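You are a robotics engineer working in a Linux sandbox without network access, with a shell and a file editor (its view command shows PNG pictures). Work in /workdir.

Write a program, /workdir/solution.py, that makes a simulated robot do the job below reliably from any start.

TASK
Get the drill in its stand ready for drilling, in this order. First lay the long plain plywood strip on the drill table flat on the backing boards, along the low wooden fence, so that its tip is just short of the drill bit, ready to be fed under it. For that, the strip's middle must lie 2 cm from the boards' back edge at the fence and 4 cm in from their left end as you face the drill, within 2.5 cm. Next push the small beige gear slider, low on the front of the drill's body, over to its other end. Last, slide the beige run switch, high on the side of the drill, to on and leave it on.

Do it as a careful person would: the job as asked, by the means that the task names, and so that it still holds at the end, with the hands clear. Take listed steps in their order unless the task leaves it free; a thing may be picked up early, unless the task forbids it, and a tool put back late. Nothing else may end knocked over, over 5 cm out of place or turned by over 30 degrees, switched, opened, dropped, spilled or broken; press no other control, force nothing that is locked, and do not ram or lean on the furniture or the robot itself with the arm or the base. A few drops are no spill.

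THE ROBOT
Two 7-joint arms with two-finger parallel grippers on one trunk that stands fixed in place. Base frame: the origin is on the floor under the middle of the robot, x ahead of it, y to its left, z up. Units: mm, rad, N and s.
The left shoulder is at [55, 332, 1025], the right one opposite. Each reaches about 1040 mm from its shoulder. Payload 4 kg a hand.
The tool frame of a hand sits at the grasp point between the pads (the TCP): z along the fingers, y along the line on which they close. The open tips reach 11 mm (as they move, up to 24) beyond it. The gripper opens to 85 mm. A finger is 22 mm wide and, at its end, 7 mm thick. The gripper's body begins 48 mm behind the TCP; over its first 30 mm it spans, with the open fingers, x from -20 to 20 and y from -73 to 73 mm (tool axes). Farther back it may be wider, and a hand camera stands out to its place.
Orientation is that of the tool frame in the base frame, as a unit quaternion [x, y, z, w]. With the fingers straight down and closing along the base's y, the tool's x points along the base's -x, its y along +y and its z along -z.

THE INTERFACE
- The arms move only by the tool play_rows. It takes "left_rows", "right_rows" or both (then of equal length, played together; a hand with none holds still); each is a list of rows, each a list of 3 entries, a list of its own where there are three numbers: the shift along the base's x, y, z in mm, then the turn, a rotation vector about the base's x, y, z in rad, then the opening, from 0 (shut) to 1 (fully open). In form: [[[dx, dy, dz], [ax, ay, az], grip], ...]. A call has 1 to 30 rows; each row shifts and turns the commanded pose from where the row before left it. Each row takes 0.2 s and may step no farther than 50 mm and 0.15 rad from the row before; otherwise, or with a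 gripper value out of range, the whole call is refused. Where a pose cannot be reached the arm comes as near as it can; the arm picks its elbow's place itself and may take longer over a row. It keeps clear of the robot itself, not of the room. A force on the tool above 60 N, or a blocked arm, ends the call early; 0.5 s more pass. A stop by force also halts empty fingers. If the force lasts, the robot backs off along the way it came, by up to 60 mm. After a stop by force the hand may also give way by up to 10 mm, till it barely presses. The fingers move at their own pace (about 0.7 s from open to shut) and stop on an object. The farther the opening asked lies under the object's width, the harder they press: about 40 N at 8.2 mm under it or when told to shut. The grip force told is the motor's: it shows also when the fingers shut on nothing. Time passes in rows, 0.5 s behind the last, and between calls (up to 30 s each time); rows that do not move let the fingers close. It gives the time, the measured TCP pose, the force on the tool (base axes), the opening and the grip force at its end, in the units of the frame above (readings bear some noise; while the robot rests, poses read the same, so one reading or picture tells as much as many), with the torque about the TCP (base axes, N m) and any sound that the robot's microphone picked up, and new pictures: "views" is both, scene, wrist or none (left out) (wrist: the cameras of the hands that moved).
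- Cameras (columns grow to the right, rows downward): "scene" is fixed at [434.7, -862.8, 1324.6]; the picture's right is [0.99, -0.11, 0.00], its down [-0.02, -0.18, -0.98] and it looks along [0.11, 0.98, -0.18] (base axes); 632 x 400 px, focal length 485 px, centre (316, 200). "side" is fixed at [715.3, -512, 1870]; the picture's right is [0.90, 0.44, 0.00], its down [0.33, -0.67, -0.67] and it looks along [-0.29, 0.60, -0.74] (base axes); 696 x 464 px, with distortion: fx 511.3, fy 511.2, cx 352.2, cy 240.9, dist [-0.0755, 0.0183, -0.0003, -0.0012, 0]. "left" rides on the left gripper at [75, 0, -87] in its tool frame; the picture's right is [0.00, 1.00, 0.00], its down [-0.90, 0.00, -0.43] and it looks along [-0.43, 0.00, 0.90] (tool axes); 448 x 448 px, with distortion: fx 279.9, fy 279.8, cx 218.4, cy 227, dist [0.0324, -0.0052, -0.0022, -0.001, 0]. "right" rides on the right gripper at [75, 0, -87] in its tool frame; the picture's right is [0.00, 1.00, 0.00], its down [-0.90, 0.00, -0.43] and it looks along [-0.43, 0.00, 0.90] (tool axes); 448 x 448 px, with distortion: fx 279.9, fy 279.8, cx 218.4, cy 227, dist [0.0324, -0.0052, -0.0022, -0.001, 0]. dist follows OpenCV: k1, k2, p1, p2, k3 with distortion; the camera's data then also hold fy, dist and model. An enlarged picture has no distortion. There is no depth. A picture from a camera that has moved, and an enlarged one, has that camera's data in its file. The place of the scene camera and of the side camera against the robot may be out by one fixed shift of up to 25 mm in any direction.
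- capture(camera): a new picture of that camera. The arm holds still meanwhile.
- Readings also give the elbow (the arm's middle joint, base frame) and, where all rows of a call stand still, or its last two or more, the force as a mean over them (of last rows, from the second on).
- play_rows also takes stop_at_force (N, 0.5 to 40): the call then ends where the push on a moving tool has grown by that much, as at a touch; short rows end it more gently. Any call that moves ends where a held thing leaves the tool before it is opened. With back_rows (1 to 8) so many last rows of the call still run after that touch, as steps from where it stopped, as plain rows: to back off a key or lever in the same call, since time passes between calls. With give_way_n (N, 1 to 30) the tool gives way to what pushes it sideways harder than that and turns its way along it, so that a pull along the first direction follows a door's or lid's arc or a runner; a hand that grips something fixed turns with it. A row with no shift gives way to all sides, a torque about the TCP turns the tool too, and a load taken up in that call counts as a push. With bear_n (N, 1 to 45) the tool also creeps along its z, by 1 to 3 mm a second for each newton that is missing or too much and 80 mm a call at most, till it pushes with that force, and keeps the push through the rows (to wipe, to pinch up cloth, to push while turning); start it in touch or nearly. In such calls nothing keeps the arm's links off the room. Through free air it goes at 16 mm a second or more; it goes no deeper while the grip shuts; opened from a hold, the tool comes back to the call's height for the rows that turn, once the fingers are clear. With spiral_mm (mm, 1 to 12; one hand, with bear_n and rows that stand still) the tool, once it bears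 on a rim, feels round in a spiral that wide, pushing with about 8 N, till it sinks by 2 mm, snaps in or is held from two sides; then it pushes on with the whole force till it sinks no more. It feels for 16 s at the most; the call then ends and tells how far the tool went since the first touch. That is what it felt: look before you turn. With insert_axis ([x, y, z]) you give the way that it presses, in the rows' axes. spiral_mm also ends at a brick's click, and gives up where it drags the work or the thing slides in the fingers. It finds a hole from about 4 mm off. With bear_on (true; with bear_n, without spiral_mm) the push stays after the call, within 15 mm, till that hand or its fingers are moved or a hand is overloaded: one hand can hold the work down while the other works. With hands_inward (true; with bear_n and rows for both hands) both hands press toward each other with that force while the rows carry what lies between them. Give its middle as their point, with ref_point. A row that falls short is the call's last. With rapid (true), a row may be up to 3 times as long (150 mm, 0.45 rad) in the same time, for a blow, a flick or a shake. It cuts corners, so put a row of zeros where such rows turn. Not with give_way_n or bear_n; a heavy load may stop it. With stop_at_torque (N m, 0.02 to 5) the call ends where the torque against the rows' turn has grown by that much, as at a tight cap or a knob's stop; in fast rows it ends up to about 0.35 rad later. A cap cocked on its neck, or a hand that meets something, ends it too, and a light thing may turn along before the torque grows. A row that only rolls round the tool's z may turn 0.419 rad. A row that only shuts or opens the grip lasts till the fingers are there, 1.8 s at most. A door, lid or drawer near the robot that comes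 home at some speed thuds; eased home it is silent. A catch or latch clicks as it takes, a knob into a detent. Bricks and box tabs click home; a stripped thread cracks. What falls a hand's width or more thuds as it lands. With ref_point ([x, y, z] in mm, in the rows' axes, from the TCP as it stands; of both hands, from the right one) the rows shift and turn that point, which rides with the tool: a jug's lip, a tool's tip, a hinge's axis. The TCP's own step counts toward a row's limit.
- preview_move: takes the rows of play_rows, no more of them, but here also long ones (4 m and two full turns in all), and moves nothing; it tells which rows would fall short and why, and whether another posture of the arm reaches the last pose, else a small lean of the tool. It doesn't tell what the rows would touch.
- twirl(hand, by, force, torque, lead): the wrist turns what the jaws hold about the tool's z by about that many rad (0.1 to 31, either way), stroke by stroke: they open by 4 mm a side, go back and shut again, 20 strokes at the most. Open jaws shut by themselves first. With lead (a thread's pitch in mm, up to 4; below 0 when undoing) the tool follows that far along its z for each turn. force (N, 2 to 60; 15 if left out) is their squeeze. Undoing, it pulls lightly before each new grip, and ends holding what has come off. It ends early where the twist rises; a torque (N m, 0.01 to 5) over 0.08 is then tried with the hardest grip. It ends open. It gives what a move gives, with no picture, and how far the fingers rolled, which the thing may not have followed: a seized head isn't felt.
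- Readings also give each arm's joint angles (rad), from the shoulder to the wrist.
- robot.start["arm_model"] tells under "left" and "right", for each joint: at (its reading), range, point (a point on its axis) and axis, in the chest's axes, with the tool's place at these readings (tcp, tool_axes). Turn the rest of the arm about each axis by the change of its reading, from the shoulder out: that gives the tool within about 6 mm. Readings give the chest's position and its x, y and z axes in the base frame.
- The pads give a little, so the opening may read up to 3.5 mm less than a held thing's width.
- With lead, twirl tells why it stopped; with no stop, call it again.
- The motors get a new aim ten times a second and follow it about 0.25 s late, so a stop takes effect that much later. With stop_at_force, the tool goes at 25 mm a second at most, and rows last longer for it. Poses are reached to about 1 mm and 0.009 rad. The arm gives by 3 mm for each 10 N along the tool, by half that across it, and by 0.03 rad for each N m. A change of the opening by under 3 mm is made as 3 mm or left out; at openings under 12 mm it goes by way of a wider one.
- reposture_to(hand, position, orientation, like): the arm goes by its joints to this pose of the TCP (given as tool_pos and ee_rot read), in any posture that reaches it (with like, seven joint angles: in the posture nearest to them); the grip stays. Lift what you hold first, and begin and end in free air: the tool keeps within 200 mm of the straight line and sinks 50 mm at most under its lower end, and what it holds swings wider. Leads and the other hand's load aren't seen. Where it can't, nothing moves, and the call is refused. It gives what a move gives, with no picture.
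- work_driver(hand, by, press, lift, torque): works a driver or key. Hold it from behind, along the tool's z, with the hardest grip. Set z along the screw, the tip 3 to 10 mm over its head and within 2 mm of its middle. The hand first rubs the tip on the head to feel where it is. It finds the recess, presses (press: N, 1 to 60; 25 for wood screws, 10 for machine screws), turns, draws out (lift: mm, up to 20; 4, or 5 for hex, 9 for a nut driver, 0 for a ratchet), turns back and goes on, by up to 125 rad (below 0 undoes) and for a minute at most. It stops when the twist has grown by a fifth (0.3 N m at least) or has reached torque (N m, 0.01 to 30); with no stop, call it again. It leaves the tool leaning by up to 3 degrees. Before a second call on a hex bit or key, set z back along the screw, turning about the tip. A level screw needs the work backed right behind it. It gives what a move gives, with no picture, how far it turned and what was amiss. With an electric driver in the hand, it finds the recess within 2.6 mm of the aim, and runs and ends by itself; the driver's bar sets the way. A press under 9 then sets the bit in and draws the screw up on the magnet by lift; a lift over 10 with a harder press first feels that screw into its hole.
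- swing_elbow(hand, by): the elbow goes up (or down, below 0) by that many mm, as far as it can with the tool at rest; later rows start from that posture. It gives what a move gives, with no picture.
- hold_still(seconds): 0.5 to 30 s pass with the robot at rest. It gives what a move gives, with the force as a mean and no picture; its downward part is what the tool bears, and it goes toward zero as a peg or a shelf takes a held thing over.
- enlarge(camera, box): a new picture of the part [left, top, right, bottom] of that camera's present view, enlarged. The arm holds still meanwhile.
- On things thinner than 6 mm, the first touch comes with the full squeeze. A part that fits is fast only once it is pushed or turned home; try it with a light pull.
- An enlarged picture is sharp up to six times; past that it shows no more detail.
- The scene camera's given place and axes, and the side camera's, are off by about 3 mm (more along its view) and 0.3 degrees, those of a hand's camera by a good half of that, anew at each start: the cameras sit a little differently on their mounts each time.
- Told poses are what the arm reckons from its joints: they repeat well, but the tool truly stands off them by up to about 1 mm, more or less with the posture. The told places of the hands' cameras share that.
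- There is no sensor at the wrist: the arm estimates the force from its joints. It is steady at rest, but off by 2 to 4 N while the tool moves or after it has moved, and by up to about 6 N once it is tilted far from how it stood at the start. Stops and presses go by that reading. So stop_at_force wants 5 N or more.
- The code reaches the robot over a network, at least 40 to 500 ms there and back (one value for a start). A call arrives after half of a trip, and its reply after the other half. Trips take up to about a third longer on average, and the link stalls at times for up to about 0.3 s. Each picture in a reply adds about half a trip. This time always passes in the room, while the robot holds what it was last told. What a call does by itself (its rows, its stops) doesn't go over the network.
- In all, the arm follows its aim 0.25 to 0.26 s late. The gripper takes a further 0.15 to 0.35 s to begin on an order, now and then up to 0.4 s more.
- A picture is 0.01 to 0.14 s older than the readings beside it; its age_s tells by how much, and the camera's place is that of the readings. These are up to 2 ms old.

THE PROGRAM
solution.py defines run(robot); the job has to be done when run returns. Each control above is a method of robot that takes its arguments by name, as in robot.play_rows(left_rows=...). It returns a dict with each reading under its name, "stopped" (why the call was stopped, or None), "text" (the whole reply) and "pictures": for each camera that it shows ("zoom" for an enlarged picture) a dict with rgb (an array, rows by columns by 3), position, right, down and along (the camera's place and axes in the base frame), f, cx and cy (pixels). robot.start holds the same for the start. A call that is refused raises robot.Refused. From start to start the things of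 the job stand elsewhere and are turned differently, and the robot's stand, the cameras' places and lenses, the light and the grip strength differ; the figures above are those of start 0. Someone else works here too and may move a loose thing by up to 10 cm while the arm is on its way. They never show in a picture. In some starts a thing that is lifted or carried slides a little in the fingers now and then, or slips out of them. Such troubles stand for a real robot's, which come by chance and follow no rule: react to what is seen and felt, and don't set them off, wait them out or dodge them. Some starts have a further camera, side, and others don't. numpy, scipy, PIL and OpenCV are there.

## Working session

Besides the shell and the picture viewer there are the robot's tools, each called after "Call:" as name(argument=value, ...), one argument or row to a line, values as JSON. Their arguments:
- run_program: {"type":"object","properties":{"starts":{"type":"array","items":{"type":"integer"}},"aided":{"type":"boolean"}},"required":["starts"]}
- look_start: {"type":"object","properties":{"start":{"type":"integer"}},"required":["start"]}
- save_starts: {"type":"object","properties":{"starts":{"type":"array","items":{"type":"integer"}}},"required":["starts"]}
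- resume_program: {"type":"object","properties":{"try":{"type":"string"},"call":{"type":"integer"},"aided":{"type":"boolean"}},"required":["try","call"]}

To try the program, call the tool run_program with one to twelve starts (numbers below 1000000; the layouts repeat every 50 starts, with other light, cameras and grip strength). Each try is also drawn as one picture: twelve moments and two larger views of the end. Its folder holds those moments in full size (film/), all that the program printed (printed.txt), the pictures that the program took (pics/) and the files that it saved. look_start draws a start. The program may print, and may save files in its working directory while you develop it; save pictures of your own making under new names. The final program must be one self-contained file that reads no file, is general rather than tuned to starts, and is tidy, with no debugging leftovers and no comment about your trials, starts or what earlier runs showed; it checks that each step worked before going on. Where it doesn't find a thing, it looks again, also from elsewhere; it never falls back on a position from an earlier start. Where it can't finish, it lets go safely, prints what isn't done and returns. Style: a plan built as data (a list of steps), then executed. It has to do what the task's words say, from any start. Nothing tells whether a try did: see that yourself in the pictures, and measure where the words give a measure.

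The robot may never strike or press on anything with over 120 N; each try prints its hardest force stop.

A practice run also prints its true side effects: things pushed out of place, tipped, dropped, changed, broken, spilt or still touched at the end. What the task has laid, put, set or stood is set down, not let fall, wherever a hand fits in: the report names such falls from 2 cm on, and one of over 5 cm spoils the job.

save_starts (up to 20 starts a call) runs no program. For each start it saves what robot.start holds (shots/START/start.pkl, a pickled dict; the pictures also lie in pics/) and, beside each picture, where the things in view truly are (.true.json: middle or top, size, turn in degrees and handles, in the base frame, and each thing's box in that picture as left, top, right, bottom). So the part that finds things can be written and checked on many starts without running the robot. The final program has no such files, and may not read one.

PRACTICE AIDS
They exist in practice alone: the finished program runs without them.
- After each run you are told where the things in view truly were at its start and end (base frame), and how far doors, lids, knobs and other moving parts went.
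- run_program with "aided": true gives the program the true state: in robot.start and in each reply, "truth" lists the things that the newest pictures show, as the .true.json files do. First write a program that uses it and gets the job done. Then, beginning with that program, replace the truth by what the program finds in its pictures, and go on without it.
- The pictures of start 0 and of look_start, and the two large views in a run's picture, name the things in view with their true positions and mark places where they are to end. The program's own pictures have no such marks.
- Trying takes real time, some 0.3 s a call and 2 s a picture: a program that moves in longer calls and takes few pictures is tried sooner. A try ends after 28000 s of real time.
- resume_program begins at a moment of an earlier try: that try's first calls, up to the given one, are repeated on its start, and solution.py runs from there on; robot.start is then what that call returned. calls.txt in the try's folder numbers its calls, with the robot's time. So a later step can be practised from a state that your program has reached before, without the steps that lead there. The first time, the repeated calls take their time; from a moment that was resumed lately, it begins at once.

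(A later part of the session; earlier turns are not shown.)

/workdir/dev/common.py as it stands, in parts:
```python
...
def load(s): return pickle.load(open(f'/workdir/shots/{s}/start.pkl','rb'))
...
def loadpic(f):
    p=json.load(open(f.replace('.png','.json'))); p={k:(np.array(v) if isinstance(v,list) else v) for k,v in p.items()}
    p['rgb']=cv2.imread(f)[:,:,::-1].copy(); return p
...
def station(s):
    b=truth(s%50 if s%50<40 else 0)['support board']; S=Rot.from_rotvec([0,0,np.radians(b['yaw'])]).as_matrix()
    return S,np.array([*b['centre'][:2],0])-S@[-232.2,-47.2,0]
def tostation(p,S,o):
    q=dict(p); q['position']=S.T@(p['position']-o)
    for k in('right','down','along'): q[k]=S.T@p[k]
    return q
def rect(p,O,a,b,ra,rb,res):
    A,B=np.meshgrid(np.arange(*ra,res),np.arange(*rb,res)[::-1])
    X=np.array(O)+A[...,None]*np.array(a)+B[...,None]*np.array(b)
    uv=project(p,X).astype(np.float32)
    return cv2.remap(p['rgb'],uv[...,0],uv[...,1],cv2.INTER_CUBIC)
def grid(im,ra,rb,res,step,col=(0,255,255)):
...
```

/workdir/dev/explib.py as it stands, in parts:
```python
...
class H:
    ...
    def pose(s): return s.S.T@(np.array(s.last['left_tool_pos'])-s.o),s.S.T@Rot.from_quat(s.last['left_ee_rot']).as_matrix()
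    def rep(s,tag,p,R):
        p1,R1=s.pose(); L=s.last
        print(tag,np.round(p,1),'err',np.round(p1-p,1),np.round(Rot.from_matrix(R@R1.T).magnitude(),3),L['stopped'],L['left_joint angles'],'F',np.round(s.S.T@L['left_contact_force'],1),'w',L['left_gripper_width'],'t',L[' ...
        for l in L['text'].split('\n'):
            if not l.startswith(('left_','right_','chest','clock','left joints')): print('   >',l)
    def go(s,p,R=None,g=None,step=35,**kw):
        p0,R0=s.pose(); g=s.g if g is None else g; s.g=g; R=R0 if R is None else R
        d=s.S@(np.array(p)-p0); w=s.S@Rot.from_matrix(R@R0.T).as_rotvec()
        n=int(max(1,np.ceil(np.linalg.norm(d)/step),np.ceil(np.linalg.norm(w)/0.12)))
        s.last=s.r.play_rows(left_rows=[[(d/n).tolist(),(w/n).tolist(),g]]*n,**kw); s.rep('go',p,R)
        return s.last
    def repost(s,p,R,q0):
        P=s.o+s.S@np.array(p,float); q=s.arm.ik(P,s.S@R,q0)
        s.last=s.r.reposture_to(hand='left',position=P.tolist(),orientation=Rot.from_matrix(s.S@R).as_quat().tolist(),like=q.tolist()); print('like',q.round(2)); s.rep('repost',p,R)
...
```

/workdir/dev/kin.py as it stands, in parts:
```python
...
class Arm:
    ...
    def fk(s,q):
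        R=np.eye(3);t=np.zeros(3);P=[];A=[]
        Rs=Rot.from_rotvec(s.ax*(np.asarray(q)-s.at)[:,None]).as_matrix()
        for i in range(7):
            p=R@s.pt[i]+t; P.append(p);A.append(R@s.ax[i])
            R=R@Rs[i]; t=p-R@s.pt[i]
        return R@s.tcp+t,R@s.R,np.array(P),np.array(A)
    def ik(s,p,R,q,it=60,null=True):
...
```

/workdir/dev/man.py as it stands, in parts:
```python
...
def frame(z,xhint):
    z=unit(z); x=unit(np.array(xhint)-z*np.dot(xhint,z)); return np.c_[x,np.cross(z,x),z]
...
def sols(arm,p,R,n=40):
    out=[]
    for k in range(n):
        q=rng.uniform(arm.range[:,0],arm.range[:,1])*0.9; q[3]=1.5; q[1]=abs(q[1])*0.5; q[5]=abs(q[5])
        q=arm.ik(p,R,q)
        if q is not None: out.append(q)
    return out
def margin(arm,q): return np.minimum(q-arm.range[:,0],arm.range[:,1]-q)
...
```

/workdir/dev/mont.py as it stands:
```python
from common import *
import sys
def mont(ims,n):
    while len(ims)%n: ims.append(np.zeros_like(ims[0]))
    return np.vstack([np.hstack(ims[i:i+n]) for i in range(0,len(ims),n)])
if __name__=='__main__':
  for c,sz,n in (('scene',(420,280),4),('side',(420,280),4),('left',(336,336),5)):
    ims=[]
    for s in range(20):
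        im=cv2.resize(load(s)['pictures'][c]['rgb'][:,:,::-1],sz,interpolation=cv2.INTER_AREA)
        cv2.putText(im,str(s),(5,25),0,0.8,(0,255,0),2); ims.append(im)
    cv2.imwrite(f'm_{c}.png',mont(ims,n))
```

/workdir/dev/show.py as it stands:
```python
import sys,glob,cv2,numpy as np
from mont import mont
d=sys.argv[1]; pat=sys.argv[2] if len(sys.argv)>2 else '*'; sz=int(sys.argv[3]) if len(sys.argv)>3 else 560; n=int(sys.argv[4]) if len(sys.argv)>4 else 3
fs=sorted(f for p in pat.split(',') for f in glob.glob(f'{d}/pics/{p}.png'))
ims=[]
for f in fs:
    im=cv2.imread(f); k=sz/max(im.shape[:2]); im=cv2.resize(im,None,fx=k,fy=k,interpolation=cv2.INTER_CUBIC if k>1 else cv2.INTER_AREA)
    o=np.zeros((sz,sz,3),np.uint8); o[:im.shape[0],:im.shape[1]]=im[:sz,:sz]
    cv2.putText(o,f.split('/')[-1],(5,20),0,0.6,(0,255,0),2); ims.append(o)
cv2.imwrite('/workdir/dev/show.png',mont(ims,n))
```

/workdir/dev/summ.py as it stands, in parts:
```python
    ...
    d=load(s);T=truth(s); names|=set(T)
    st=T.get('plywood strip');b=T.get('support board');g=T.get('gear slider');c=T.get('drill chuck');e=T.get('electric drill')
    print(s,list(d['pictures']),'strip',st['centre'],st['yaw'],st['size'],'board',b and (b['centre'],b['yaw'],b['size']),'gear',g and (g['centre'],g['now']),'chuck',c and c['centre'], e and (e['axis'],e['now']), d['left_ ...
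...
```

View /workdir/dev/show.png

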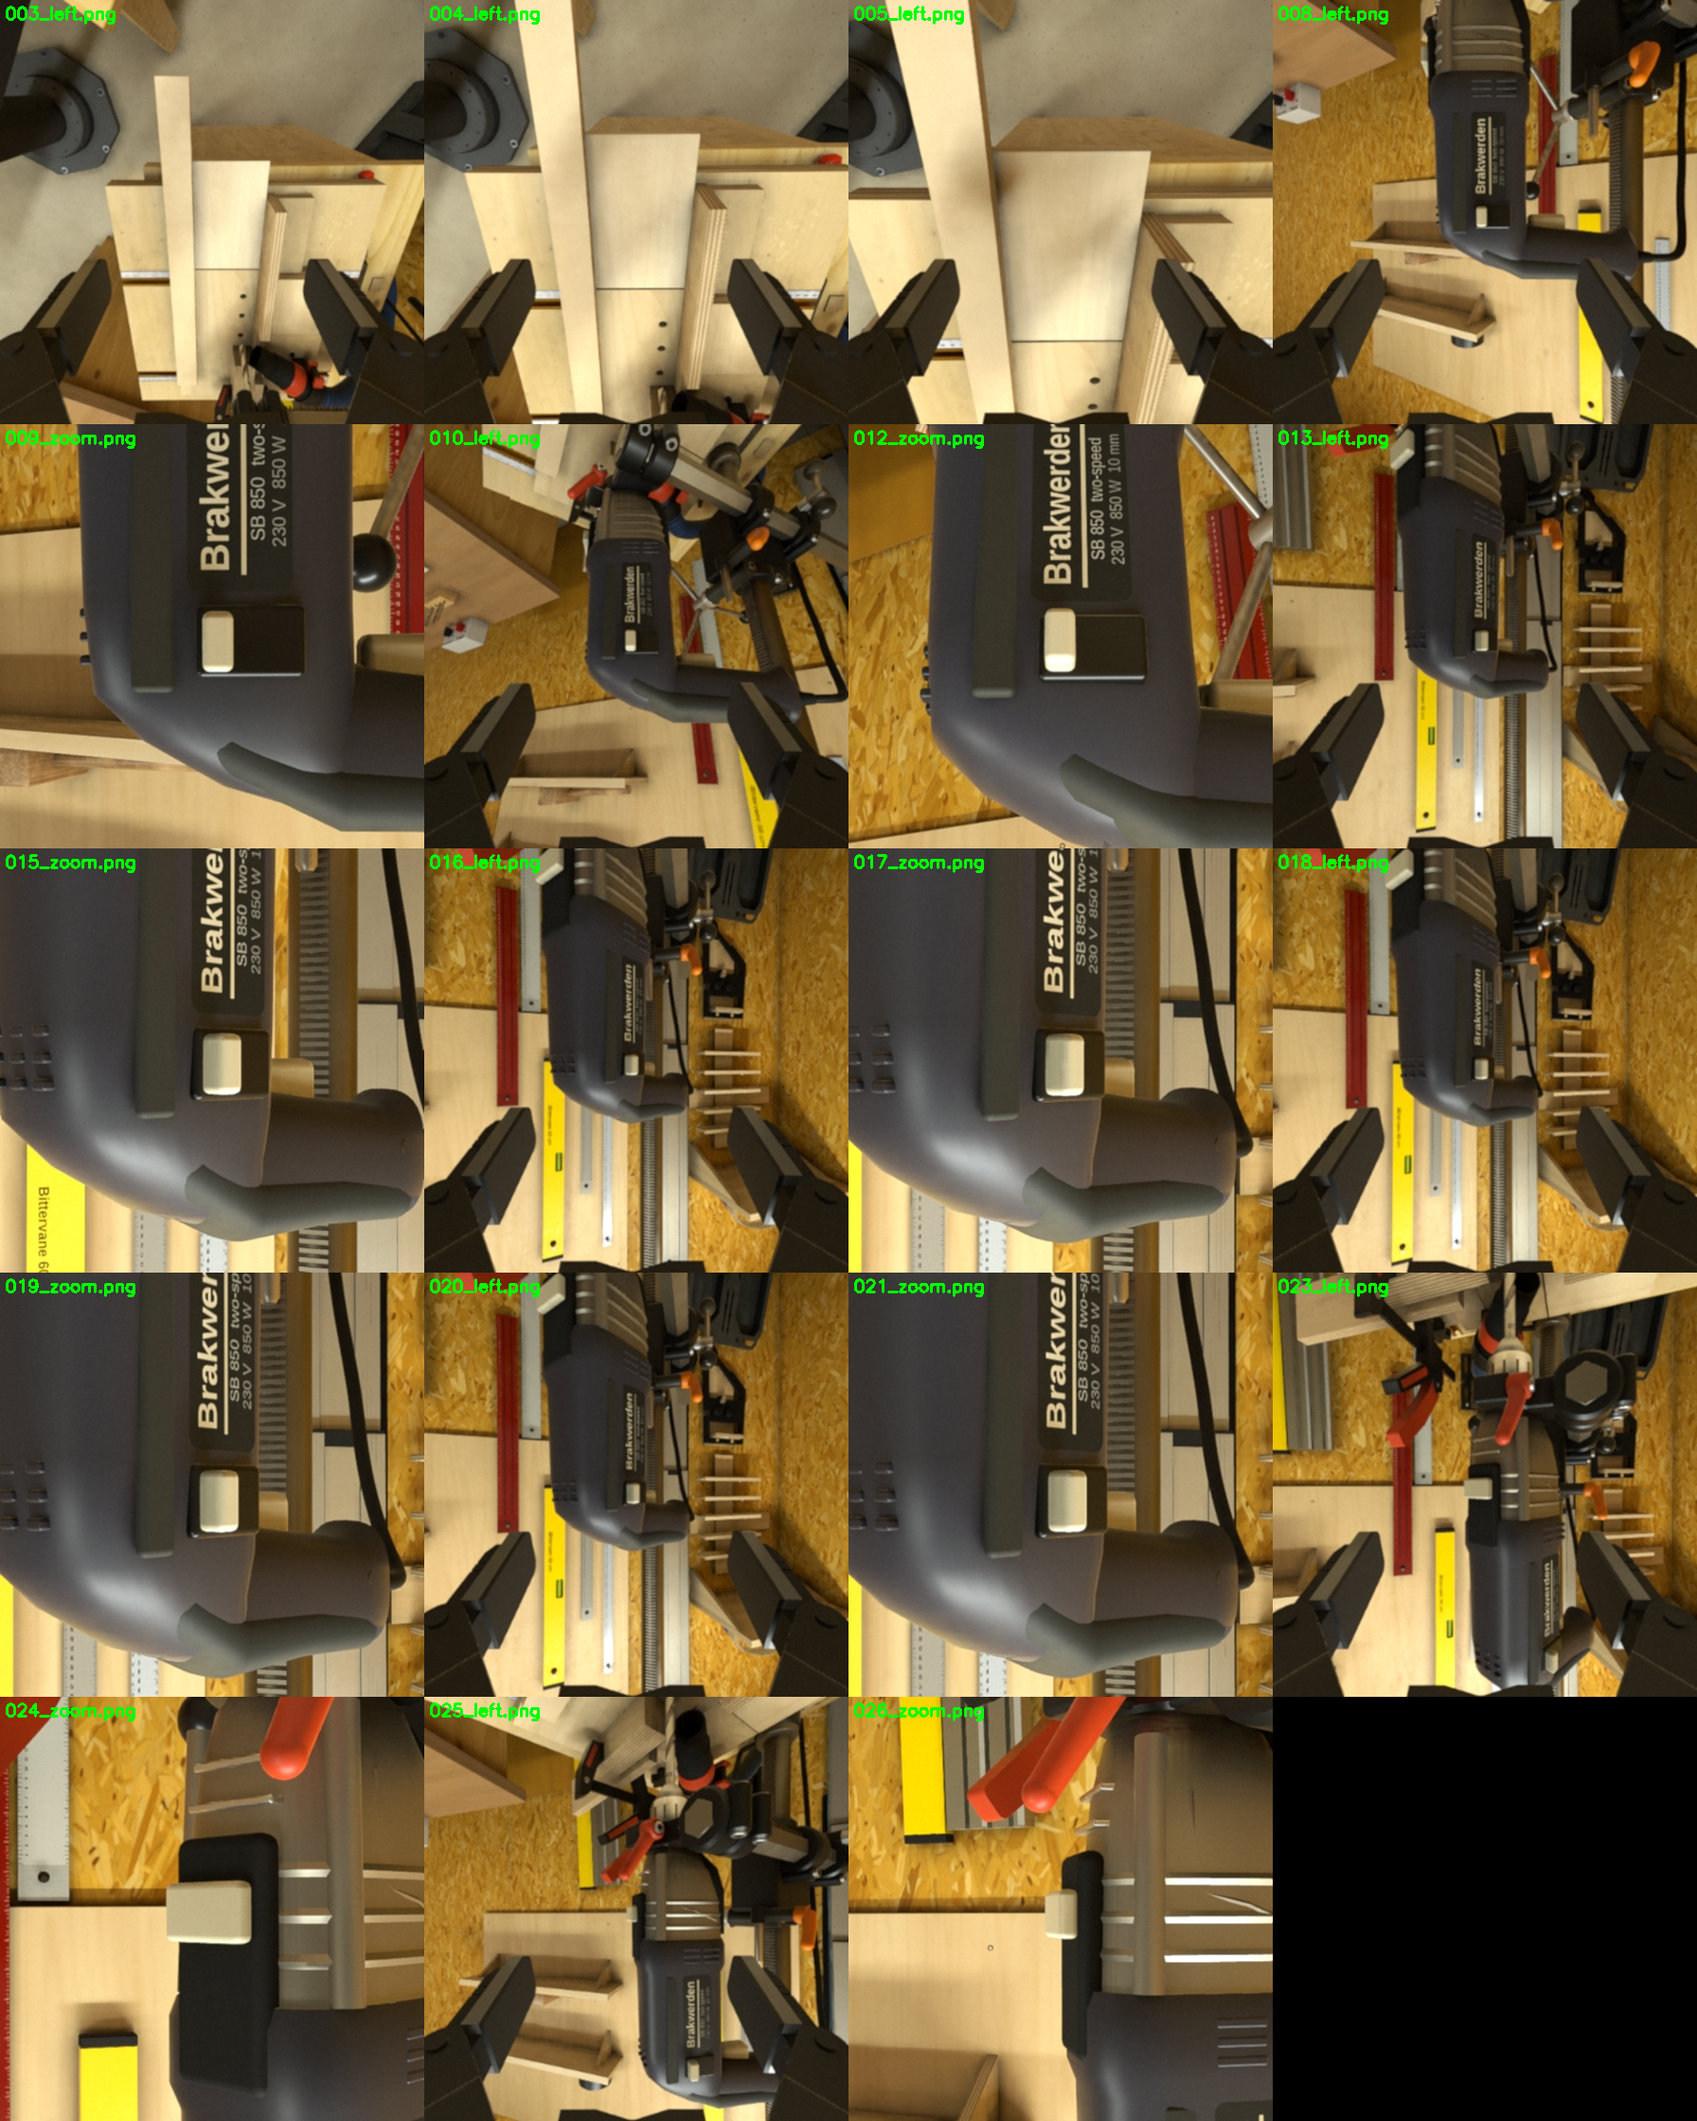

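```bash
cd /workdir/dev; python3 - <<'E'
from common import *
from mont import mont
S,o=station(0)
n1=np.array([0.437,-0.899,0]); n2=np.array([-0.899,-0.437,0]); Z=np.array([0,0,1.])
ims=[]
def R(f,O,a,ra,rb):
    p=tostation(loadpic(f),S,o); c=p['position']; print(f,'cam front %.0f left %.0f z %.0f'%(c@n1,c@n2,c[2]))
    ims.append(grid(rect(p,O,a,Z,ra,rb,0.125),ra,rb,0.125,10))
for k in ('009','012','015'):
    R(f'../runs/004_start0/pics/{k}_zoom.png',n2*40,n1,(-45,35),(1200,1270))
R('../runs/003_start0/pics/011_zoom.png',n1*45,n2,(-30,50),(1055,1125))
R('../runs/004_start0/pics/024_zoom.png',n1*45,n2,(-30,50),(1055,1125))
R('../runs/004_start0/pics/026_zoom.png',n2*11,n1,(0,80),(1055,1125))
cv2.imwrite('a.png',mont(ims,3))
E
```

```text
../runs/004_start0/pics/009_zoom.png cam front -7 left 258 z 1236
../runs/004_start0/pics/012_zoom.png cam front -7 left 235 z 1336
../runs/004_start0/pics/015_zoom.png cam front 149 left 192 z 1237
../runs/003_start0/pics/011_zoom.png cam front 270 left 111 z 1072
../runs/004_start0/pics/024_zoom.png cam front 197 left 157 z 1091
../runs/004_start0/pics/026_zoom.png cam front 96 left 274 z 1093
```

View /workdir/dev/a.png

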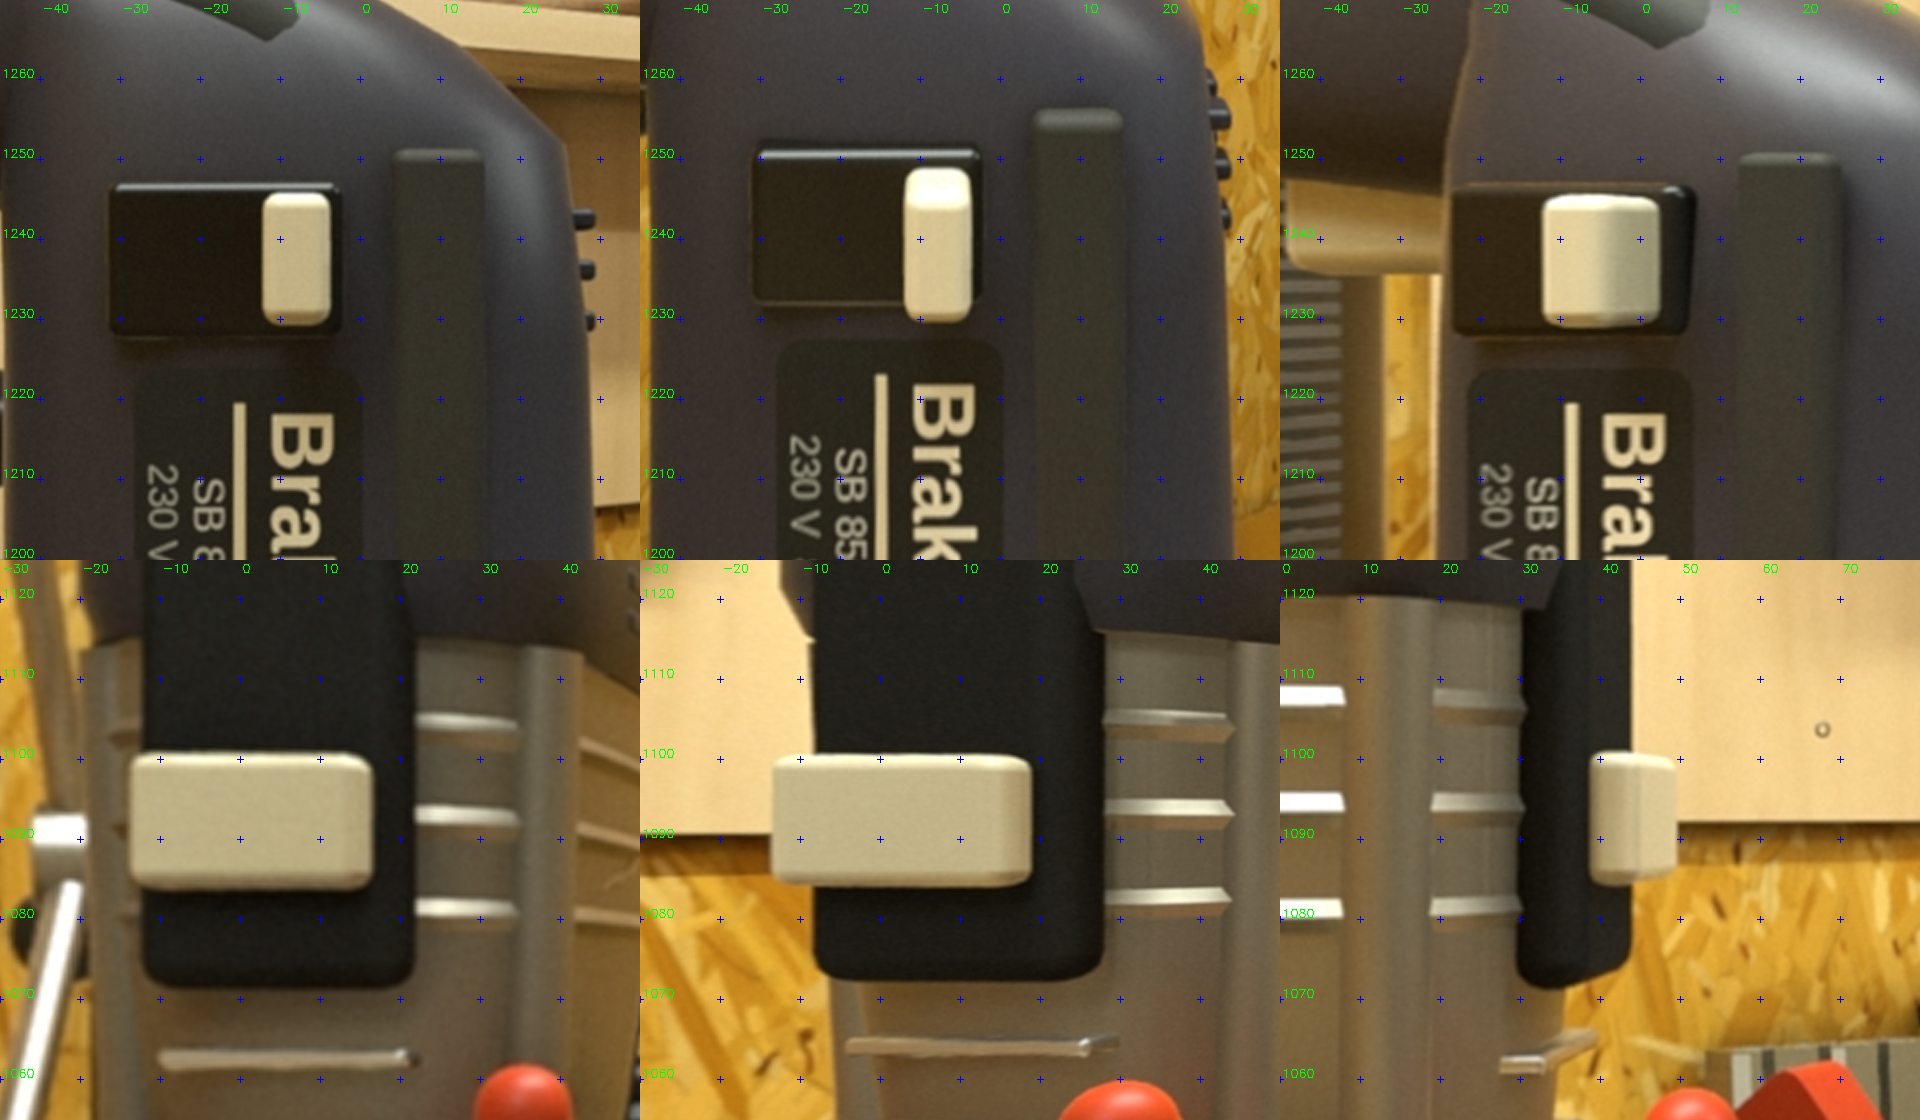

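```bash
cd /workdir/dev; cat > man2.py <<'E'
from man import *
n1=np.array([0.437,-0.899,0]); n2=np.array([-0.899,-0.437,0]); Z=np.array([0,0,1.])
def dirn(n,side,swing,tilt):
    a,b=np.radians([swing,tilt]); return -(n*np.cos(a)+side*np.sin(a))*np.cos(b)-Z*np.sin(b)
A={s:(Arm(load(s)),)+station(s) for s in (0,8,12,1)}
def best(s,tip,z,x):
    arm,S,o=A[s]; R=S@frame(z,x); out=[]
    for q in sols(arm,o+S@(tip-z*24),R,24):
        if q[1]<-0.3: continue
        el=arm.fk(q)[2][3]
        if el[2]<1180: continue
        q2=arm.ik(o+S@(tip-z*130),R,q)
        if q2 is None: continue
        out.append((min(margin(arm,q).min(),margin(arm,q2).min(),abs(q[5])+.1,abs(q2[5])+.1),q))
    return max(out,key=lambda t:t[0]) if out else (0,np.zeros(7))
for name,tip,n,side in (('gear',n1*39+Z*1075,n1,n2),('sw',n2*33+Z*1237+n1*5,n2,n1)):
  for swing in ((5,15,25) if name=='gear' else (0,15)):
    for tilt in ((0,10) if name=='gear' else (0,15,30)):
      for xs in (1,-1):
        r=[best(s,tip,dirn(n,side,swing,tilt),xs*Z) for s in A]
        print(name,swing,tilt,'cam up' if xs>0 else 'cam dn',[round(float(m),2) for m,q in r], r[1][1].round(1), r[3][1].round(1))
E
time python3 man2.py
```

```text
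gear 5 0 cam up [0.2, 0.0, 0.3, 0.62] [0. 0. 0. 0. 0. 0. 0.] [ 0.6  0.9  0.8  1.7  1.   1.2 -2.3]
gear 5 0 cam dn [0.08, 0.0, 0.3, 0.82] [0. 0. 0. 0. 0. 0. 0.] [0.7 1.1 1.2 1.7 0.7 1.  1.1]
gear 5 10 cam up [0.28, 0.0, 0.42, 0.71] [0. 0. 0. 0. 0. 0. 0.] [ 0.6  0.9  1.   1.7  0.8  1.1 -2.1]
gear 5 10 cam dn [0.31, 0.0, 0.46, 0.75] [0. 0. 0. 0. 0. 0. 0.] [0.7 0.9 1.1 1.7 0.8 1.  1.1]
gear 15 0 cam up [0.62, 0.59, 0.82, 0.54] [ 1.1  1.1  0.7  1.   1.1  1.3 -2. ] [ 0.6  0.8  0.7  1.9  1.3  1.1 -2.5]
gear 15 0 cam dn [0.68, 0.44, 0.73, 0.62] [0.9 1.1 0.3 1.  1.3 1.4 1.1] [0.7 0.9 0.9 1.9 1.2 1.  0.7]
gear 15 10 cam up [0.64, 0.67, 0.63, 0.65] [ 1.1  1.1  0.9  1.   0.7  1.2 -1.7] [ 0.6  0.7  0.8  1.9  1.1  1.  -2.3]
gear 15 10 cam dn [0.75, 0.69, 0.74, 0.66] [1.1 1.1 0.9 1.  0.6 1.1 1.4] [0.5 0.7 0.6 1.9 1.2 1.1 0.8]
gear 25 0 cam up [0.8, 0.6, 0.83, 0.42] [ 1.   1.   0.3  1.3  1.5  1.3 -2.2] [ 0.2  0.6  0.1  2.1 -1.5 -1.5  0.4]
gear 25 0 cam dn [0.94, 0.66, 0.9, 0.43] [ 1.   1.   0.4  1.3 -1.7 -1.2 -2.2] [0.5 0.7 0.6 2.1 1.6 1.2 0.4]
gear 25 10 cam up [0.85, 0.92, 0.89, 0.48] [ 1.2  1.   0.8  1.3  1.   0.9 -1.9] [ 0.1  0.5  0.   2.   1.6  1.3 -2.5]
gear 25 10 cam dn [0.96, 0.94, 0.95, 0.48] [1.3 1.  1.  1.3 0.7 0.8 1.3] [0.1 0.5 0.  2.  1.6 1.4 0.6]
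sw 0 0 cam up [0.29, 0.42, 0.44, 0.2] [-0.7  0.6 -1.1  1.9  0.3 -0.5  0.3] [ 2.4 -0.1 -2.5  2.3 -1.9  1.3  2.3]
sw 0 0 cam dn [0.29, 0.42, 0.44, 0.19] [-0.7  1.2 -1.8  1.9  2.5  0.7  1.8] [-1.7  0.  -0.5  2.3 -2.   1.1 -0.8]
sw 0 15 cam up [0.59, 0.66, 0.68, 0.49] [ 0.6  0.3  0.7  1.7 -1.8  0.7  1.8] [-2.1 -0.1 -0.8  2.  -1.6  1.1  1.9]
sw 0 15 cam dn [0.59, 0.7, 0.69, 0.46] [-0.7  1.1 -2.   1.7  1.9  0.9  2.3] [-0.4 -0.1  0.7  2.1 -1.5  0.8 -1.3]
sw 0 30 cam up [0.93, 0.96, 1.05, 0.75] [ 0.8  0.4  1.   1.4 -1.2  0.9  1.1] [-1.3 -0.1 -0.1  1.8 -1.   0.9  1.3]
sw 0 30 cam dn [0.74, 0.9, 0.99, 0.75] [ 0.8  0.4  1.1  1.4 -1.2  0.9 -2. ] [-1.3 -0.1 -0.2  1.8 -1.   0.9 -1.8]
sw 15 0 cam up [0.21, 0.32, 0.3, 0.0] [-0.6  0.6 -1.3  1.9 -0.4 -0.8  1. ] [0. 0. 0. 0. 0. 0. 0.]
sw 15 0 cam dn [0.21, 0.32, 0.3, 0.0] [-0.6  0.9 -1.6  1.9  2.6  1.   1.3] [0. 0. 0. 0. 0. 0. 0.]
sw 15 15 cam up [0.52, 0.63, 0.55, 0.33] [-0.6  0.7 -1.6  1.7  2.   0.8 -1.4] [-1.4 -0.2 -0.4  2.2 -1.7  0.6  1.8]
sw 15 15 cam dn [0.52, 0.58, 0.6, 0.34] [ 1.2  0.9  2.   1.8  1.1 -1.1  1.2] [-1.9  1.  -2.3  2.1  1.8  1.1  1.9]
sw 15 30 cam up [0.85, 0.98, 0.96, 0.67] [-0.5  0.7 -1.7  1.4  1.5  1.  -0.9] [-1.9 -0.3 -0.7  1.9 -1.1  0.8  1.1]
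sw 15 30 cam dn [0.86, 0.78, 0.81, 0.67] [ 1.2  0.7  1.8  1.5 -1.5  1.  -2.3] [-1.6 -0.2 -0.5  1.9 -0.9  0.7 -2.1]
real	0m5.715s
user	0m5.801s
sys	0m0.032s
```

```bash
cd /workdir; cat > /workdir/solution.py <<'E'
import sys; sys.path.insert(0,'/workdir/dev')
from explib import *
def dirn(n,side,swing,tilt):
    a,b=np.radians([swing,tilt]); return -(n*np.cos(a)+side*np.sin(a))*np.cos(b)-Z*np.sin(b)
def tr(r):
    return [(t['name'],t['now']) for t in r.get('truth',[]) if t['name'] in('gear slider','drill run switch')]
def run(robot):
    h=H(robot,0)
    D=frame([0,0,-1],[-1,0,0])
    h.repost([-330,-60,1100],D,[0,.4,0,1.4,0,1.4,-2.1])
    R=frame(dirn(n1,n2,17,5),Z); z=R[:,2]
    def lead(R,n):
        c=[R@np.array([a,b,24]) for a in(11,) for b in(-7,7)]
        return min(c,key=lambda v:v@n)
    c=lead(R,n1); print('lead',c)
    spot=n1*38.5+Z*1080-n2*5
    h.repost(spot-c-z*110,R,[1.1,1.0,0.7,1.2,1.1,1.2,-2.1]); robot.capture(camera='left')
    h.go(spot-c-z*110,g=0); r=robot.play_rows(left_rows=[[[0,0,0],[0,0,0],0]],views='wrist'); h.last=r
    h.go(spot-c+n1*15,views='both')
    h.go(spot-c-n1*8,step=1.5,stop_at_force=6,views='wrist')
    p,_=h.pose(); print('touch at f',(p+c)@n1)
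    h.go(p+n1*1.5)
    p,_=h.pose()
    for k in range(1,12):
        r=h.go(p+Z*3*k,views='wrist'); print(tr(r), 'f',(h.pose()[0]+c)@n1)
        if abs(r['left_contact_force'][2])>22: break
    h.go(h.pose()[0]-Z*5); r=h.go(spot-c-z*110,views='wrist'); print(tr(r))
    R=frame(dirn(n2,n1,0,25),-Z); z=R[:,2]
    c=R@np.array([-11,0,24])-n1*7
    spot=n2*33+Z*1241+n1*(-1)
    h.go(h.pose()[0]+[-100,-30,100])
    h.repost(spot-c-z*110,R,[0.3,0.3,0.4,1.5,-1.1,0.7,-2.0]); robot.capture(camera='left')
    h.go(spot-c+n2*15,views='both')
    h.go(spot-c-n2*8,step=1.5,stop_at_force=6,views='wrist')
    p,_=h.pose(); print('touch at l',(p+c)@n2)
    h.go(p+n2*1.5)
    p,_=h.pose()
    for k in range(1,10):
        r=h.go(p-n1*3*k,views='wrist'); print(tr(r), 'l',(h.pose()[0]+c)@n2,'f',(h.pose()[0]+c)@n1)
        if np.linalg.norm(r['left_contact_force'])>22: break
    h.go(h.pose()[0]+n1*5); r=h.go(spot-c-z*110,views='both'); print(tr(r))
E
```

```text
(no output)
```

Call:
run_program(
  starts=[0],
  aided=true,
)

```text
start 0: the program ran to its end; ended at 69 s after 38 calls; force stops 0; side effects: none; picture: runs/005_start0/film.png
truly, at the start (base frame, mm): plywood strip middle [550.0, 190.0, 850.0], turned -57.0 degrees; support board middle [547.0, 289.0, 834.0], turned -57.0 degrees; gear slider middle [691.0, 84.0, 1091.0], slid to -0.0 (shut 0.0, open 22.0); electric drill middle [739.0, 163.0, 1120.0], slid to -0.0 (shut 0.0, open 48.0); orange clamp lever middle [772.0, 257.0, 1104.0], turned to -0.0 degrees (shut 0.0, open 80.0); chuck sleeve middle [713.0, 120.0, 990.0], turned to 0.0 degrees (shut 0.0, open 180.0); drill chuck middle [713.0, 120.0, 981.0], turned to 0.0 degrees (shut 0.0, open 360.0); clear case lid middle [138.0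, 696.0, 1015.0], turned to 0.0 degrees (shut 0.0, open 120.0)
truly, at the end (base frame, mm): plywood strip middle [550.0, 190.0, 850.0], turned -57.0 degrees; support board middle [547.0, 289.0, 834.0], turned -57.0 degrees; gear slider middle [691.0, 84.0, 1113.0], slid to 22.0 (shut 0.0, open 22.0); drill run switch middle [694.0, 159.0, 1236.0], slid to 16.0 (shut 0.0, open 16.0); drill trigger middle [748.0, 179.0, 1243.0], slid to -0.0 (shut 0.0, open 7.0); electric drill middle [739.0, 163.0, 1120.0], slid to -0.0 (shut 0.0, open 48.0); orange clamp lever middle [772.0, 257.0, 1104.0], turned to -0.0 degrees (shut 0.0, open 80.0); chuck sleeve middle [713.0, 120.0, 990.0], turned to 0.0 degrees (shut 0.0, open 180.0); drill chuck middle [713.0, 120.0, 981.0], turned to 0.0 degrees (shut 0.0, open 360.0); feed lever middle [876.0, 159.0, 1098.0], turned to -0.0 degrees (shut 0.0, open 100.0); drill carriage middle [859.0, 245.0, 1035.0], slid to -0.0 (shut 0.0, open 27.0); drill bit middle [713.0, 120.0, 920.0], turned -90.0 degrees; clamp trigger middle [811.0, 39.0, 999.0], turned to -0.0 degrees (shut 0.0, open 14.0); boom crank middle [867.0, 344.0, 978.0], turned to -0.0 degrees (shut 0.0, open 280.0)
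truly, parts that move: gear slider slides from 0 (shut) to 22 (open) mm: -0 at the start, -0 to 22 on the way, 22 at the end; electric drill slides from 0 (shut) to 48 (open) mm: -0 at the start, -0 to -0 on the way, -0 at the end; orange clamp lever turns from 0 (shut) to 80 (open) degrees: -0 at the start, -0 to -0 on the way, -0 at the end; chuck sleeve turns from 0 (shut) to 180 (open) degrees: 0 at the start, 0 to 0 on the way, 0 at the end; drill chuck turns from 0 (shut) to 360 (open) degrees: 0 at the start, 0 to 0 on the way, 0 at the end; clear case lid turns from 0 (shut) to 120 (open) degrees: 0 at the start, 0 to 0 on the way, 0 at the end; drill carriage slides from 0 (shut) to 27 (open) mm: -0 at the start, -0 to -0 on the way, -0 at the end; boom crank turns from 0 (shut) to 280 (open) degrees: -0 at the start, -0 to -0 on the way, -0 at the end
 [ 0.8 -0.2 -0.1] w 0.0 t 56.5
go [ -54.3  -29.  1241.2] err [ 0.3 -0.5  0.3] 0.002 None [0.398, 0.126, 0.346, 1.677, -1.115, 0.513, -1.904] F [ 1.4 -1.5  0.2] w 0.0 t 57.5
[('gear slider', 22.0), ('drill run switch', 0.0)] l 35.001638249467995 f -3.995922116459908
go [ -55.6  -26.3 1241.2] err [ 1.3 -1.8  0.4] 0.004 None [0.391, 0.129, 0.346, 1.674, -1.124, 0.525, -1.895] F [ 2.5 -4.2 -0.2] w 0.0 t 58.5
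[('gear slider', 22.0), ('drill run switch', 0.4)] l 34.713062059306836 f -5.453622182478996
go [ -56.9  -23.6 1241.2] err [-2.   2.2 -0.7] 0.005 None [0.375, 0.134, 0.351, 1.67, -1.138, 0.536, -1.876] F [ 1.5 -0.8  0.2] w 0.0 t 59.5
[('gear slider', 22.0), ('drill run switch', 9.4)] l 35.92874238133804 f -13.474062167581204
go [ -58.2  -20.9 1241.2] err [0.5 0.1 0.4] 0.002 None [0.377, 0.136, 0.351, 1.665, -1.133, 0.538, -1.885] F [ 0.8 -1.2  0.2] w 0.0 t 60.5
[('gear slider', 22.0), ('drill run switch', 9.4)] l 34.54021663693626 f -13.49392059484941
go [ -59.5  -18.2 1241.2] err [ 0.3 -0.1  0. ] 0.001 None [0.368, 0.14, 0.353, 1.663, -1.143, 0.545, -1.871] F [ 1.  -2.2  0.3] w 0.0 t 61.7
[('gear slider', 22.0), ('drill run switch', 11.6)] l 34.85435091406308 f -16.339006473330734
go [ -60.8  -15.5 1241.2] err [-0.3  0.   0.1] 0.001 None [0.363, 0.141, 0.356, 1.66, -1.145, 0.553, -1.868] F [0.7 0.1 0.1] w 0.0 t 62.7
   > heard: click
[('gear slider', 22.0), ('drill run switch', 15.9)] l 35.39244678749156 f -19.749365828442677
go [ -62.1  -12.8 1241.2] err [ 0.8 -1.8  0. ] 0.002 None [0.358, 0.143, 0.356, 1.658, -1.148, 0.56, -1.862] F [ 0.6 -1.2 -0.2] w 0.0 t 63.7
[('gear slider', 22.0), ('drill run switch', 16.0)] l 35.10273066539097 f -20.62421385444199
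go [ -63.4  -10.2 1241.2] err [ 1.8 -4.   0.1] 0.01 None [0.349, 0.148, 0.358, 1.653, -1.157, 0.579, -1.852] F [ 0.8 -7.8 -0.5] w 0.0 t 64.8
[('gear slider', 22.0), ('drill run switch', 16.0)] l 35.18948355039748 f -21.155470136233617
go [ -64.8   -7.5 1241.2] err [ 2.6 -6.3  0.1] 0.017 None [0.335, 0.155, 0.358, 1.644, -1.169, 0.607, -1.833] F [  1.5 -15.7  -0.2] w 0.0 t 65.8
[('gear slider', 22.0), ('drill run switch', 16.0)] l 35.465040904927356 f -21.806356565931218
go [ -59.9  -18.2 1241.3] err [-2.   4.2  0. ] 0.007 None [0.342, 0.152, 0.356, 1.648, -1.161, 0.592, -1.845] F [  1.2 -11.5  -0.2] w 0.0 t 66.9
go [-140.4  -74.9 1287.7] err [-3.8  7.  -0.8] 0.022 None [0.333, -0.101, 0.358, 1.752, -0.899, 0.641, -2.056] F [ 1.1 -0.6 -0.8] w 0.0 t 68.4
[('gear slider', 22.0), ('drill run switch', 16.0)]
```

```bash
cd /workdir/dev; sed -E 's/None \[[^]]*\]//' ../runs/005_start0/printed.txt | head -60; ls ../runs/005_start0/pics/*.png | xargs -n1 basename | tr '\n' ' '
```

```text
like [-0.07  0.27  0.02  1.37 -0.01  1.5  -2.06]
repost [-330  -60 1100] err [ 0.  -0.6 -0.3] 0.004  F [ 0.1 -0.8 -0.2] w 85.3 t 13.7
lead [-10.77292399  23.48077702   8.86550727]
like [ 1.3   1.04  0.6   1.08  0.98  1.44 -1.97]
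repost [  49.1 -164.2 1080.7] err [-0.2 -0.3 -0.7] 0.004  F [-0.2  0.6 -0.6] w 85.3 t 18.0
go [  49.1 -164.2 1080.7] err [0.2 0.7 1. ] 0.004  F [-0.9  0.5 -0.4] w 0.0 t 20.3
go [  38.6  -69.4 1071.1] err [-0.2  0.1  0.4] 0.002  F [-0.1  0.2 -1.4] w 0.0 t 22.7
go [  28.6  -48.7 1071.1] err [ 0.4 -0.8  0.5] 0.002  F [-1.  -0.2 -1.4] w 0.0 t 26.8
touch at f 31.36090048652692
go [  29.6  -50.9 1071.6] err [-0.3 -0.3 -0.5] 0.001  F [-1.2 -0.  -1.7] w 0.0 t 27.9
go [  29.3  -51.2 1074.1] err [-0.3 -0.1 -0.9] 0.001  F [-0.5  0.3 -1.7] w 0.0 t 28.8
[('gear slider', 0.2)] f 32.990966390619626
go [  29.3  -51.2 1077.1] err [-0.3 -0.1  0.7] 0.003  F [-1.2  0.4 -3.1] w 0.0 t 29.8
[('gear slider', 4.7)] f 32.990966390619626
go [  29.3  -51.2 1080.1] err [ 0.3  0.5 -0.6] 0.004  F [-0.8  1.1 -1.1] w 0.0 t 30.8
[('gear slider', 6.6)] f 32.69783047270049
go [  29.3  -51.2 1083.1] err [0.3 0.5 0.8] 0.003  F [ 0.1  0.4 -3.1] w 0.0 t 31.8
[('gear slider', 10.8)] f 32.69783047270049
go [  29.3  -51.2 1086.1] err [-0.6 -0.2 -0.6] 0.003  F [-0.3  1.  -3.7] w 0.0 t 32.9
[('gear slider', 12.4)] f 32.922932000941735
go [  29.3  -51.2 1089.1] err [ 0.1 -0.7  0.7] 0.0  F [-1.2  2.1 -2.9] w 0.0 t 33.9
[('gear slider', 16.7)] f 33.693448578545336
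go [  29.3  -51.2 1092.1] err [0.2 0.8 0. ] 0.0  F [-0.4 -0.1 -1.2] w 0.0 t 34.9
   > heard: click
[('gear slider', 21.9)] f 32.33780009704304
go [  29.3  -51.2 1095.1] err [ 0.2 -1.  -0.1] 0.0  F [-1.1  0.3 -1.2] w 0.0 t 36.0
[('gear slider', 22.0)] f 33.96786600113576
go [  29.3  -51.2 1098.1] err [ 0.4 -0.4 -3.1] 0.006  F [-0.8 -1.9 -1.4] w 0.0 t 37.0
[('gear slider', 22.0)] f 33.487065545632795
go [  29.3  -51.2 1101.1] err [ 0.3 -0.4 -5.6] 0.009  F [  0.5  -1.6 -14.2] w 0.0 t 38.1
[('gear slider', 22.0)] f 33.53866130386094
go [  29.3  -51.2 1104.1] err [ 0.4 -0.4 -7.8] 0.026  F [  6.6   2.6 -17. ] w 0.0 t 39.1
[('gear slider', 22.0)] f 33.57267849869986
go [  29.8  -51.6 1091.3] err [0.1 0.1 4.8] 0.012  F [  2.2  -0.5 -14.2] w 0.0 t 40.1
go [  49.1 -164.2 1080.7] err [-0.7  1.7 11.8] 0.027  F [-0.9  0.3 -1.4] w 0.0 t 41.8
[('gear slider', 22.0)]
go [ -51.6 -192.5 1192.5] err [-1.1 -0.5  0.1] 0.005  F [-0.6  1.1 -1.3] w 0.0 t 43.7
like [ 0.36 -0.11  0.36  1.76 -0.87  0.62 -2.09]
repost [-140.4  -74.9 1287.7] err [-0.  -0.1 -0.3] 0.0  F [ 0.8 -1.1  0.7] w 0.0 t 50.2
go [ -64.3  -37.9 1241.2] err [ 0.1 -0.2 -0.5] 0.003  F [ 0.7 -1.5 -0.1] w 0.0 t 51.9
go [ -43.6  -27.9 1241.2] err [-7.7 -4.   0.2] 0.0 stopped in row 13 (left hand): the force on the tool changed by as much as was asked; the commanded pose now lies on the row's line, as far along as the tool got [0.405, 0.126, 0.342, 1.677, -1.11, 0.504, -1.913] F [-0.  -0.6  1.1] w 0.0 t 55.5
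   > stopped in row 13 (left hand): the force on the tool changed by as much as was asked; the commanded pose now lies on the row's line, as far along as the tool got
touch at l 33.62385147681853
go [ -52.6  -32.5 1241.4] err [-0.3  0.8 -0.2] 0.0  F [ 0.8 -0.2 -0.1] w 0.0 t 56.5
go [ -54.3  -29.  1241.2] err [ 0.3 -0.5  0.3] 0.002  F [ 1.4 -1.5  0.2] w 0.0 t 57.5
[('gear slider', 22.0), ('drill run switch', 0.0)] l 35.001638249467995 f -3.995922116459908
go [ -55.6  -26.3 1241.2] err [ 1.3 -1.8  0.4] 0.004  F [ 2.5 -4.2 -0.2] w 0.0 t 58.5
[('gear slider', 22.0), ('drill run switch', 0.4)] l 34.713062059306836 f -5.453622182478996
go [ -56.9  -23.6 1241.2] err [-2.   2.2 -0.7] 0.005  F [ 1.5 -0.8  0.2] w 0.0 t 59.5
[('gear slider', 22.0), ('drill run switch', 9.4)] l 35.92874238133804 f -13.474062167581204
go [ -58.2  -20.9 1241.2] err [0.5 0.1 0.4] 0.002  F [ 0.8 -1.2  0.2] w 0.0 t 60.5
[('gear slider', 22.0), ('drill run switch', 9.4)] l 34.54021663693626 f -13.49392059484941
go [ -59.5  -18.2 1241.2] err [ 0.3 -0.1  0. ] 0.001  F [ 1.  -2.2  0.3] w 0.0 t 61.7
[('gear slider', 22.0), ('drill run switch', 11.6)] l 34.85435091406308 f -16.339006473330734
go [ -60.8  -15.5 1241.2] err [-0.3  0.   0.1] 0.001  F [0.7 0.1 0.1] w 0.0 t 62.7
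   > heard: click
[('gear slider', 22.0), ('drill run switch', 15.9)] l 35.39244678749156 f -19.749365828442677
go [ -62.1  -12.8 1241.2] err [ 0.8 -1.8  0. ] 0.002  F [ 0.6 -1.2 -0.2] w 0.0 t 63.7
[('gear slider', 22.0), ('drill run switch', 16.0)] l 35.10273066539097 f -20.62421385444199
go [ -63.4  -10.2 1241.2] err [ 1.8 -4.   0.1] 0.01  F [ 0.8 -7.8 -0.5] w 0.0 t 64.8
000_left.png 000_right.png 000_scene.png 000_side.png 004_left.png 007_left.png 008_left.png 008_scene.png 009_left.png 012_left.png 013_left.png 014_left.png 015_left.png 016_left.png 017_left.png 019_left.png 020_left.png 021_left.png 022_left.png 023_left.png 026_left.png 030_left.png 031_left.png 031_scene.png 032_left.png 034_left.png 036_left.png 037_left.png 038_left.png 039_left.png 040_left.png 042_left.png 043_left.png 044_left.png 046_left.png 046_scene.png 
```

View /workdir/runs/005_start0/film.png

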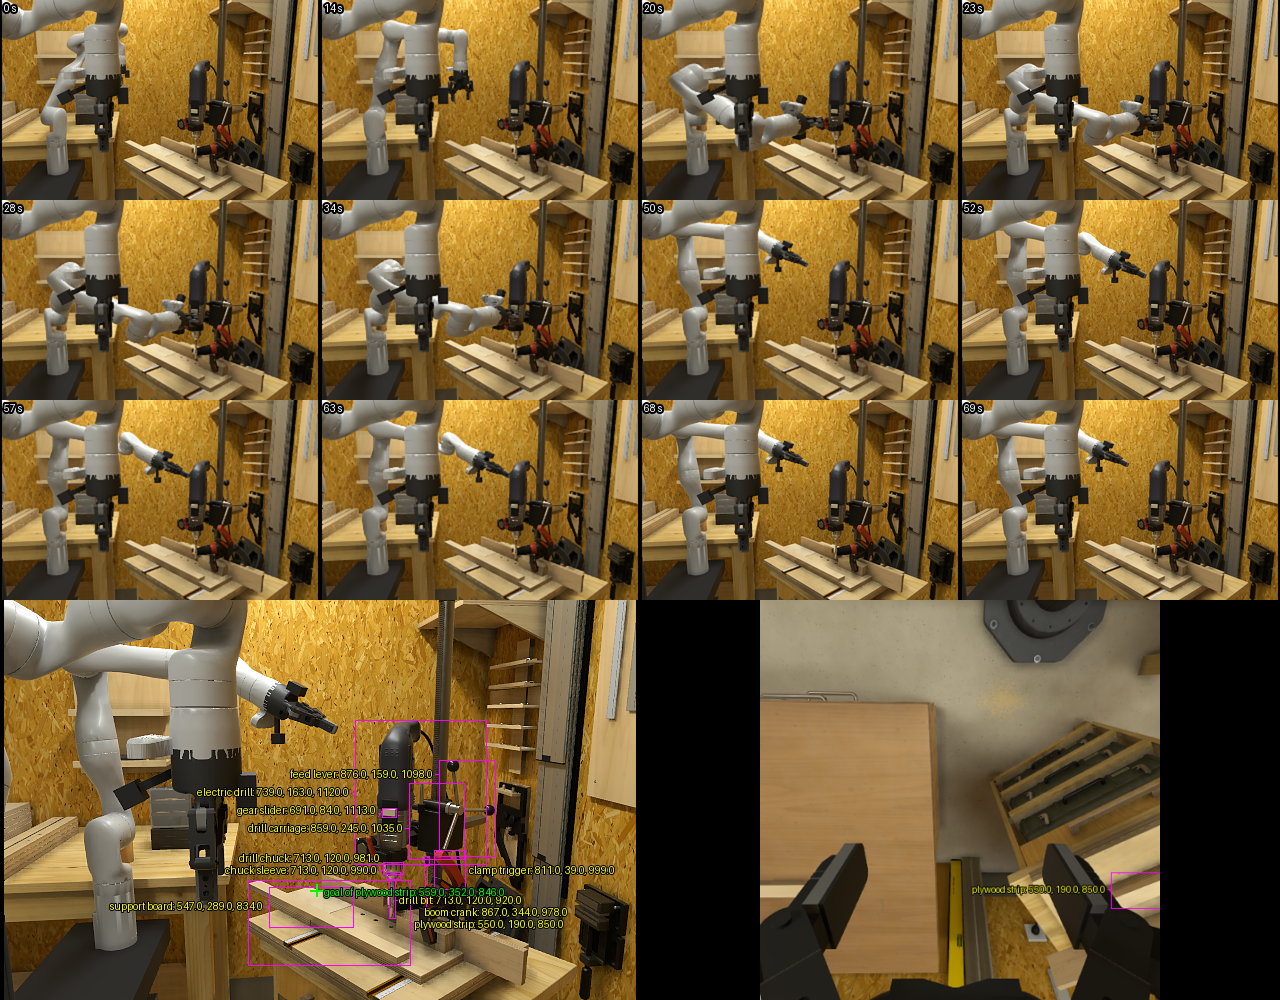

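```bash
cd /workdir/dev; python3 show.py ../runs/005_start0 '004*,007*,008_left,009*,019*,026*,030*,031_left,032*,039*,044*,046_left' 448 4
```

```text
(no output)
```

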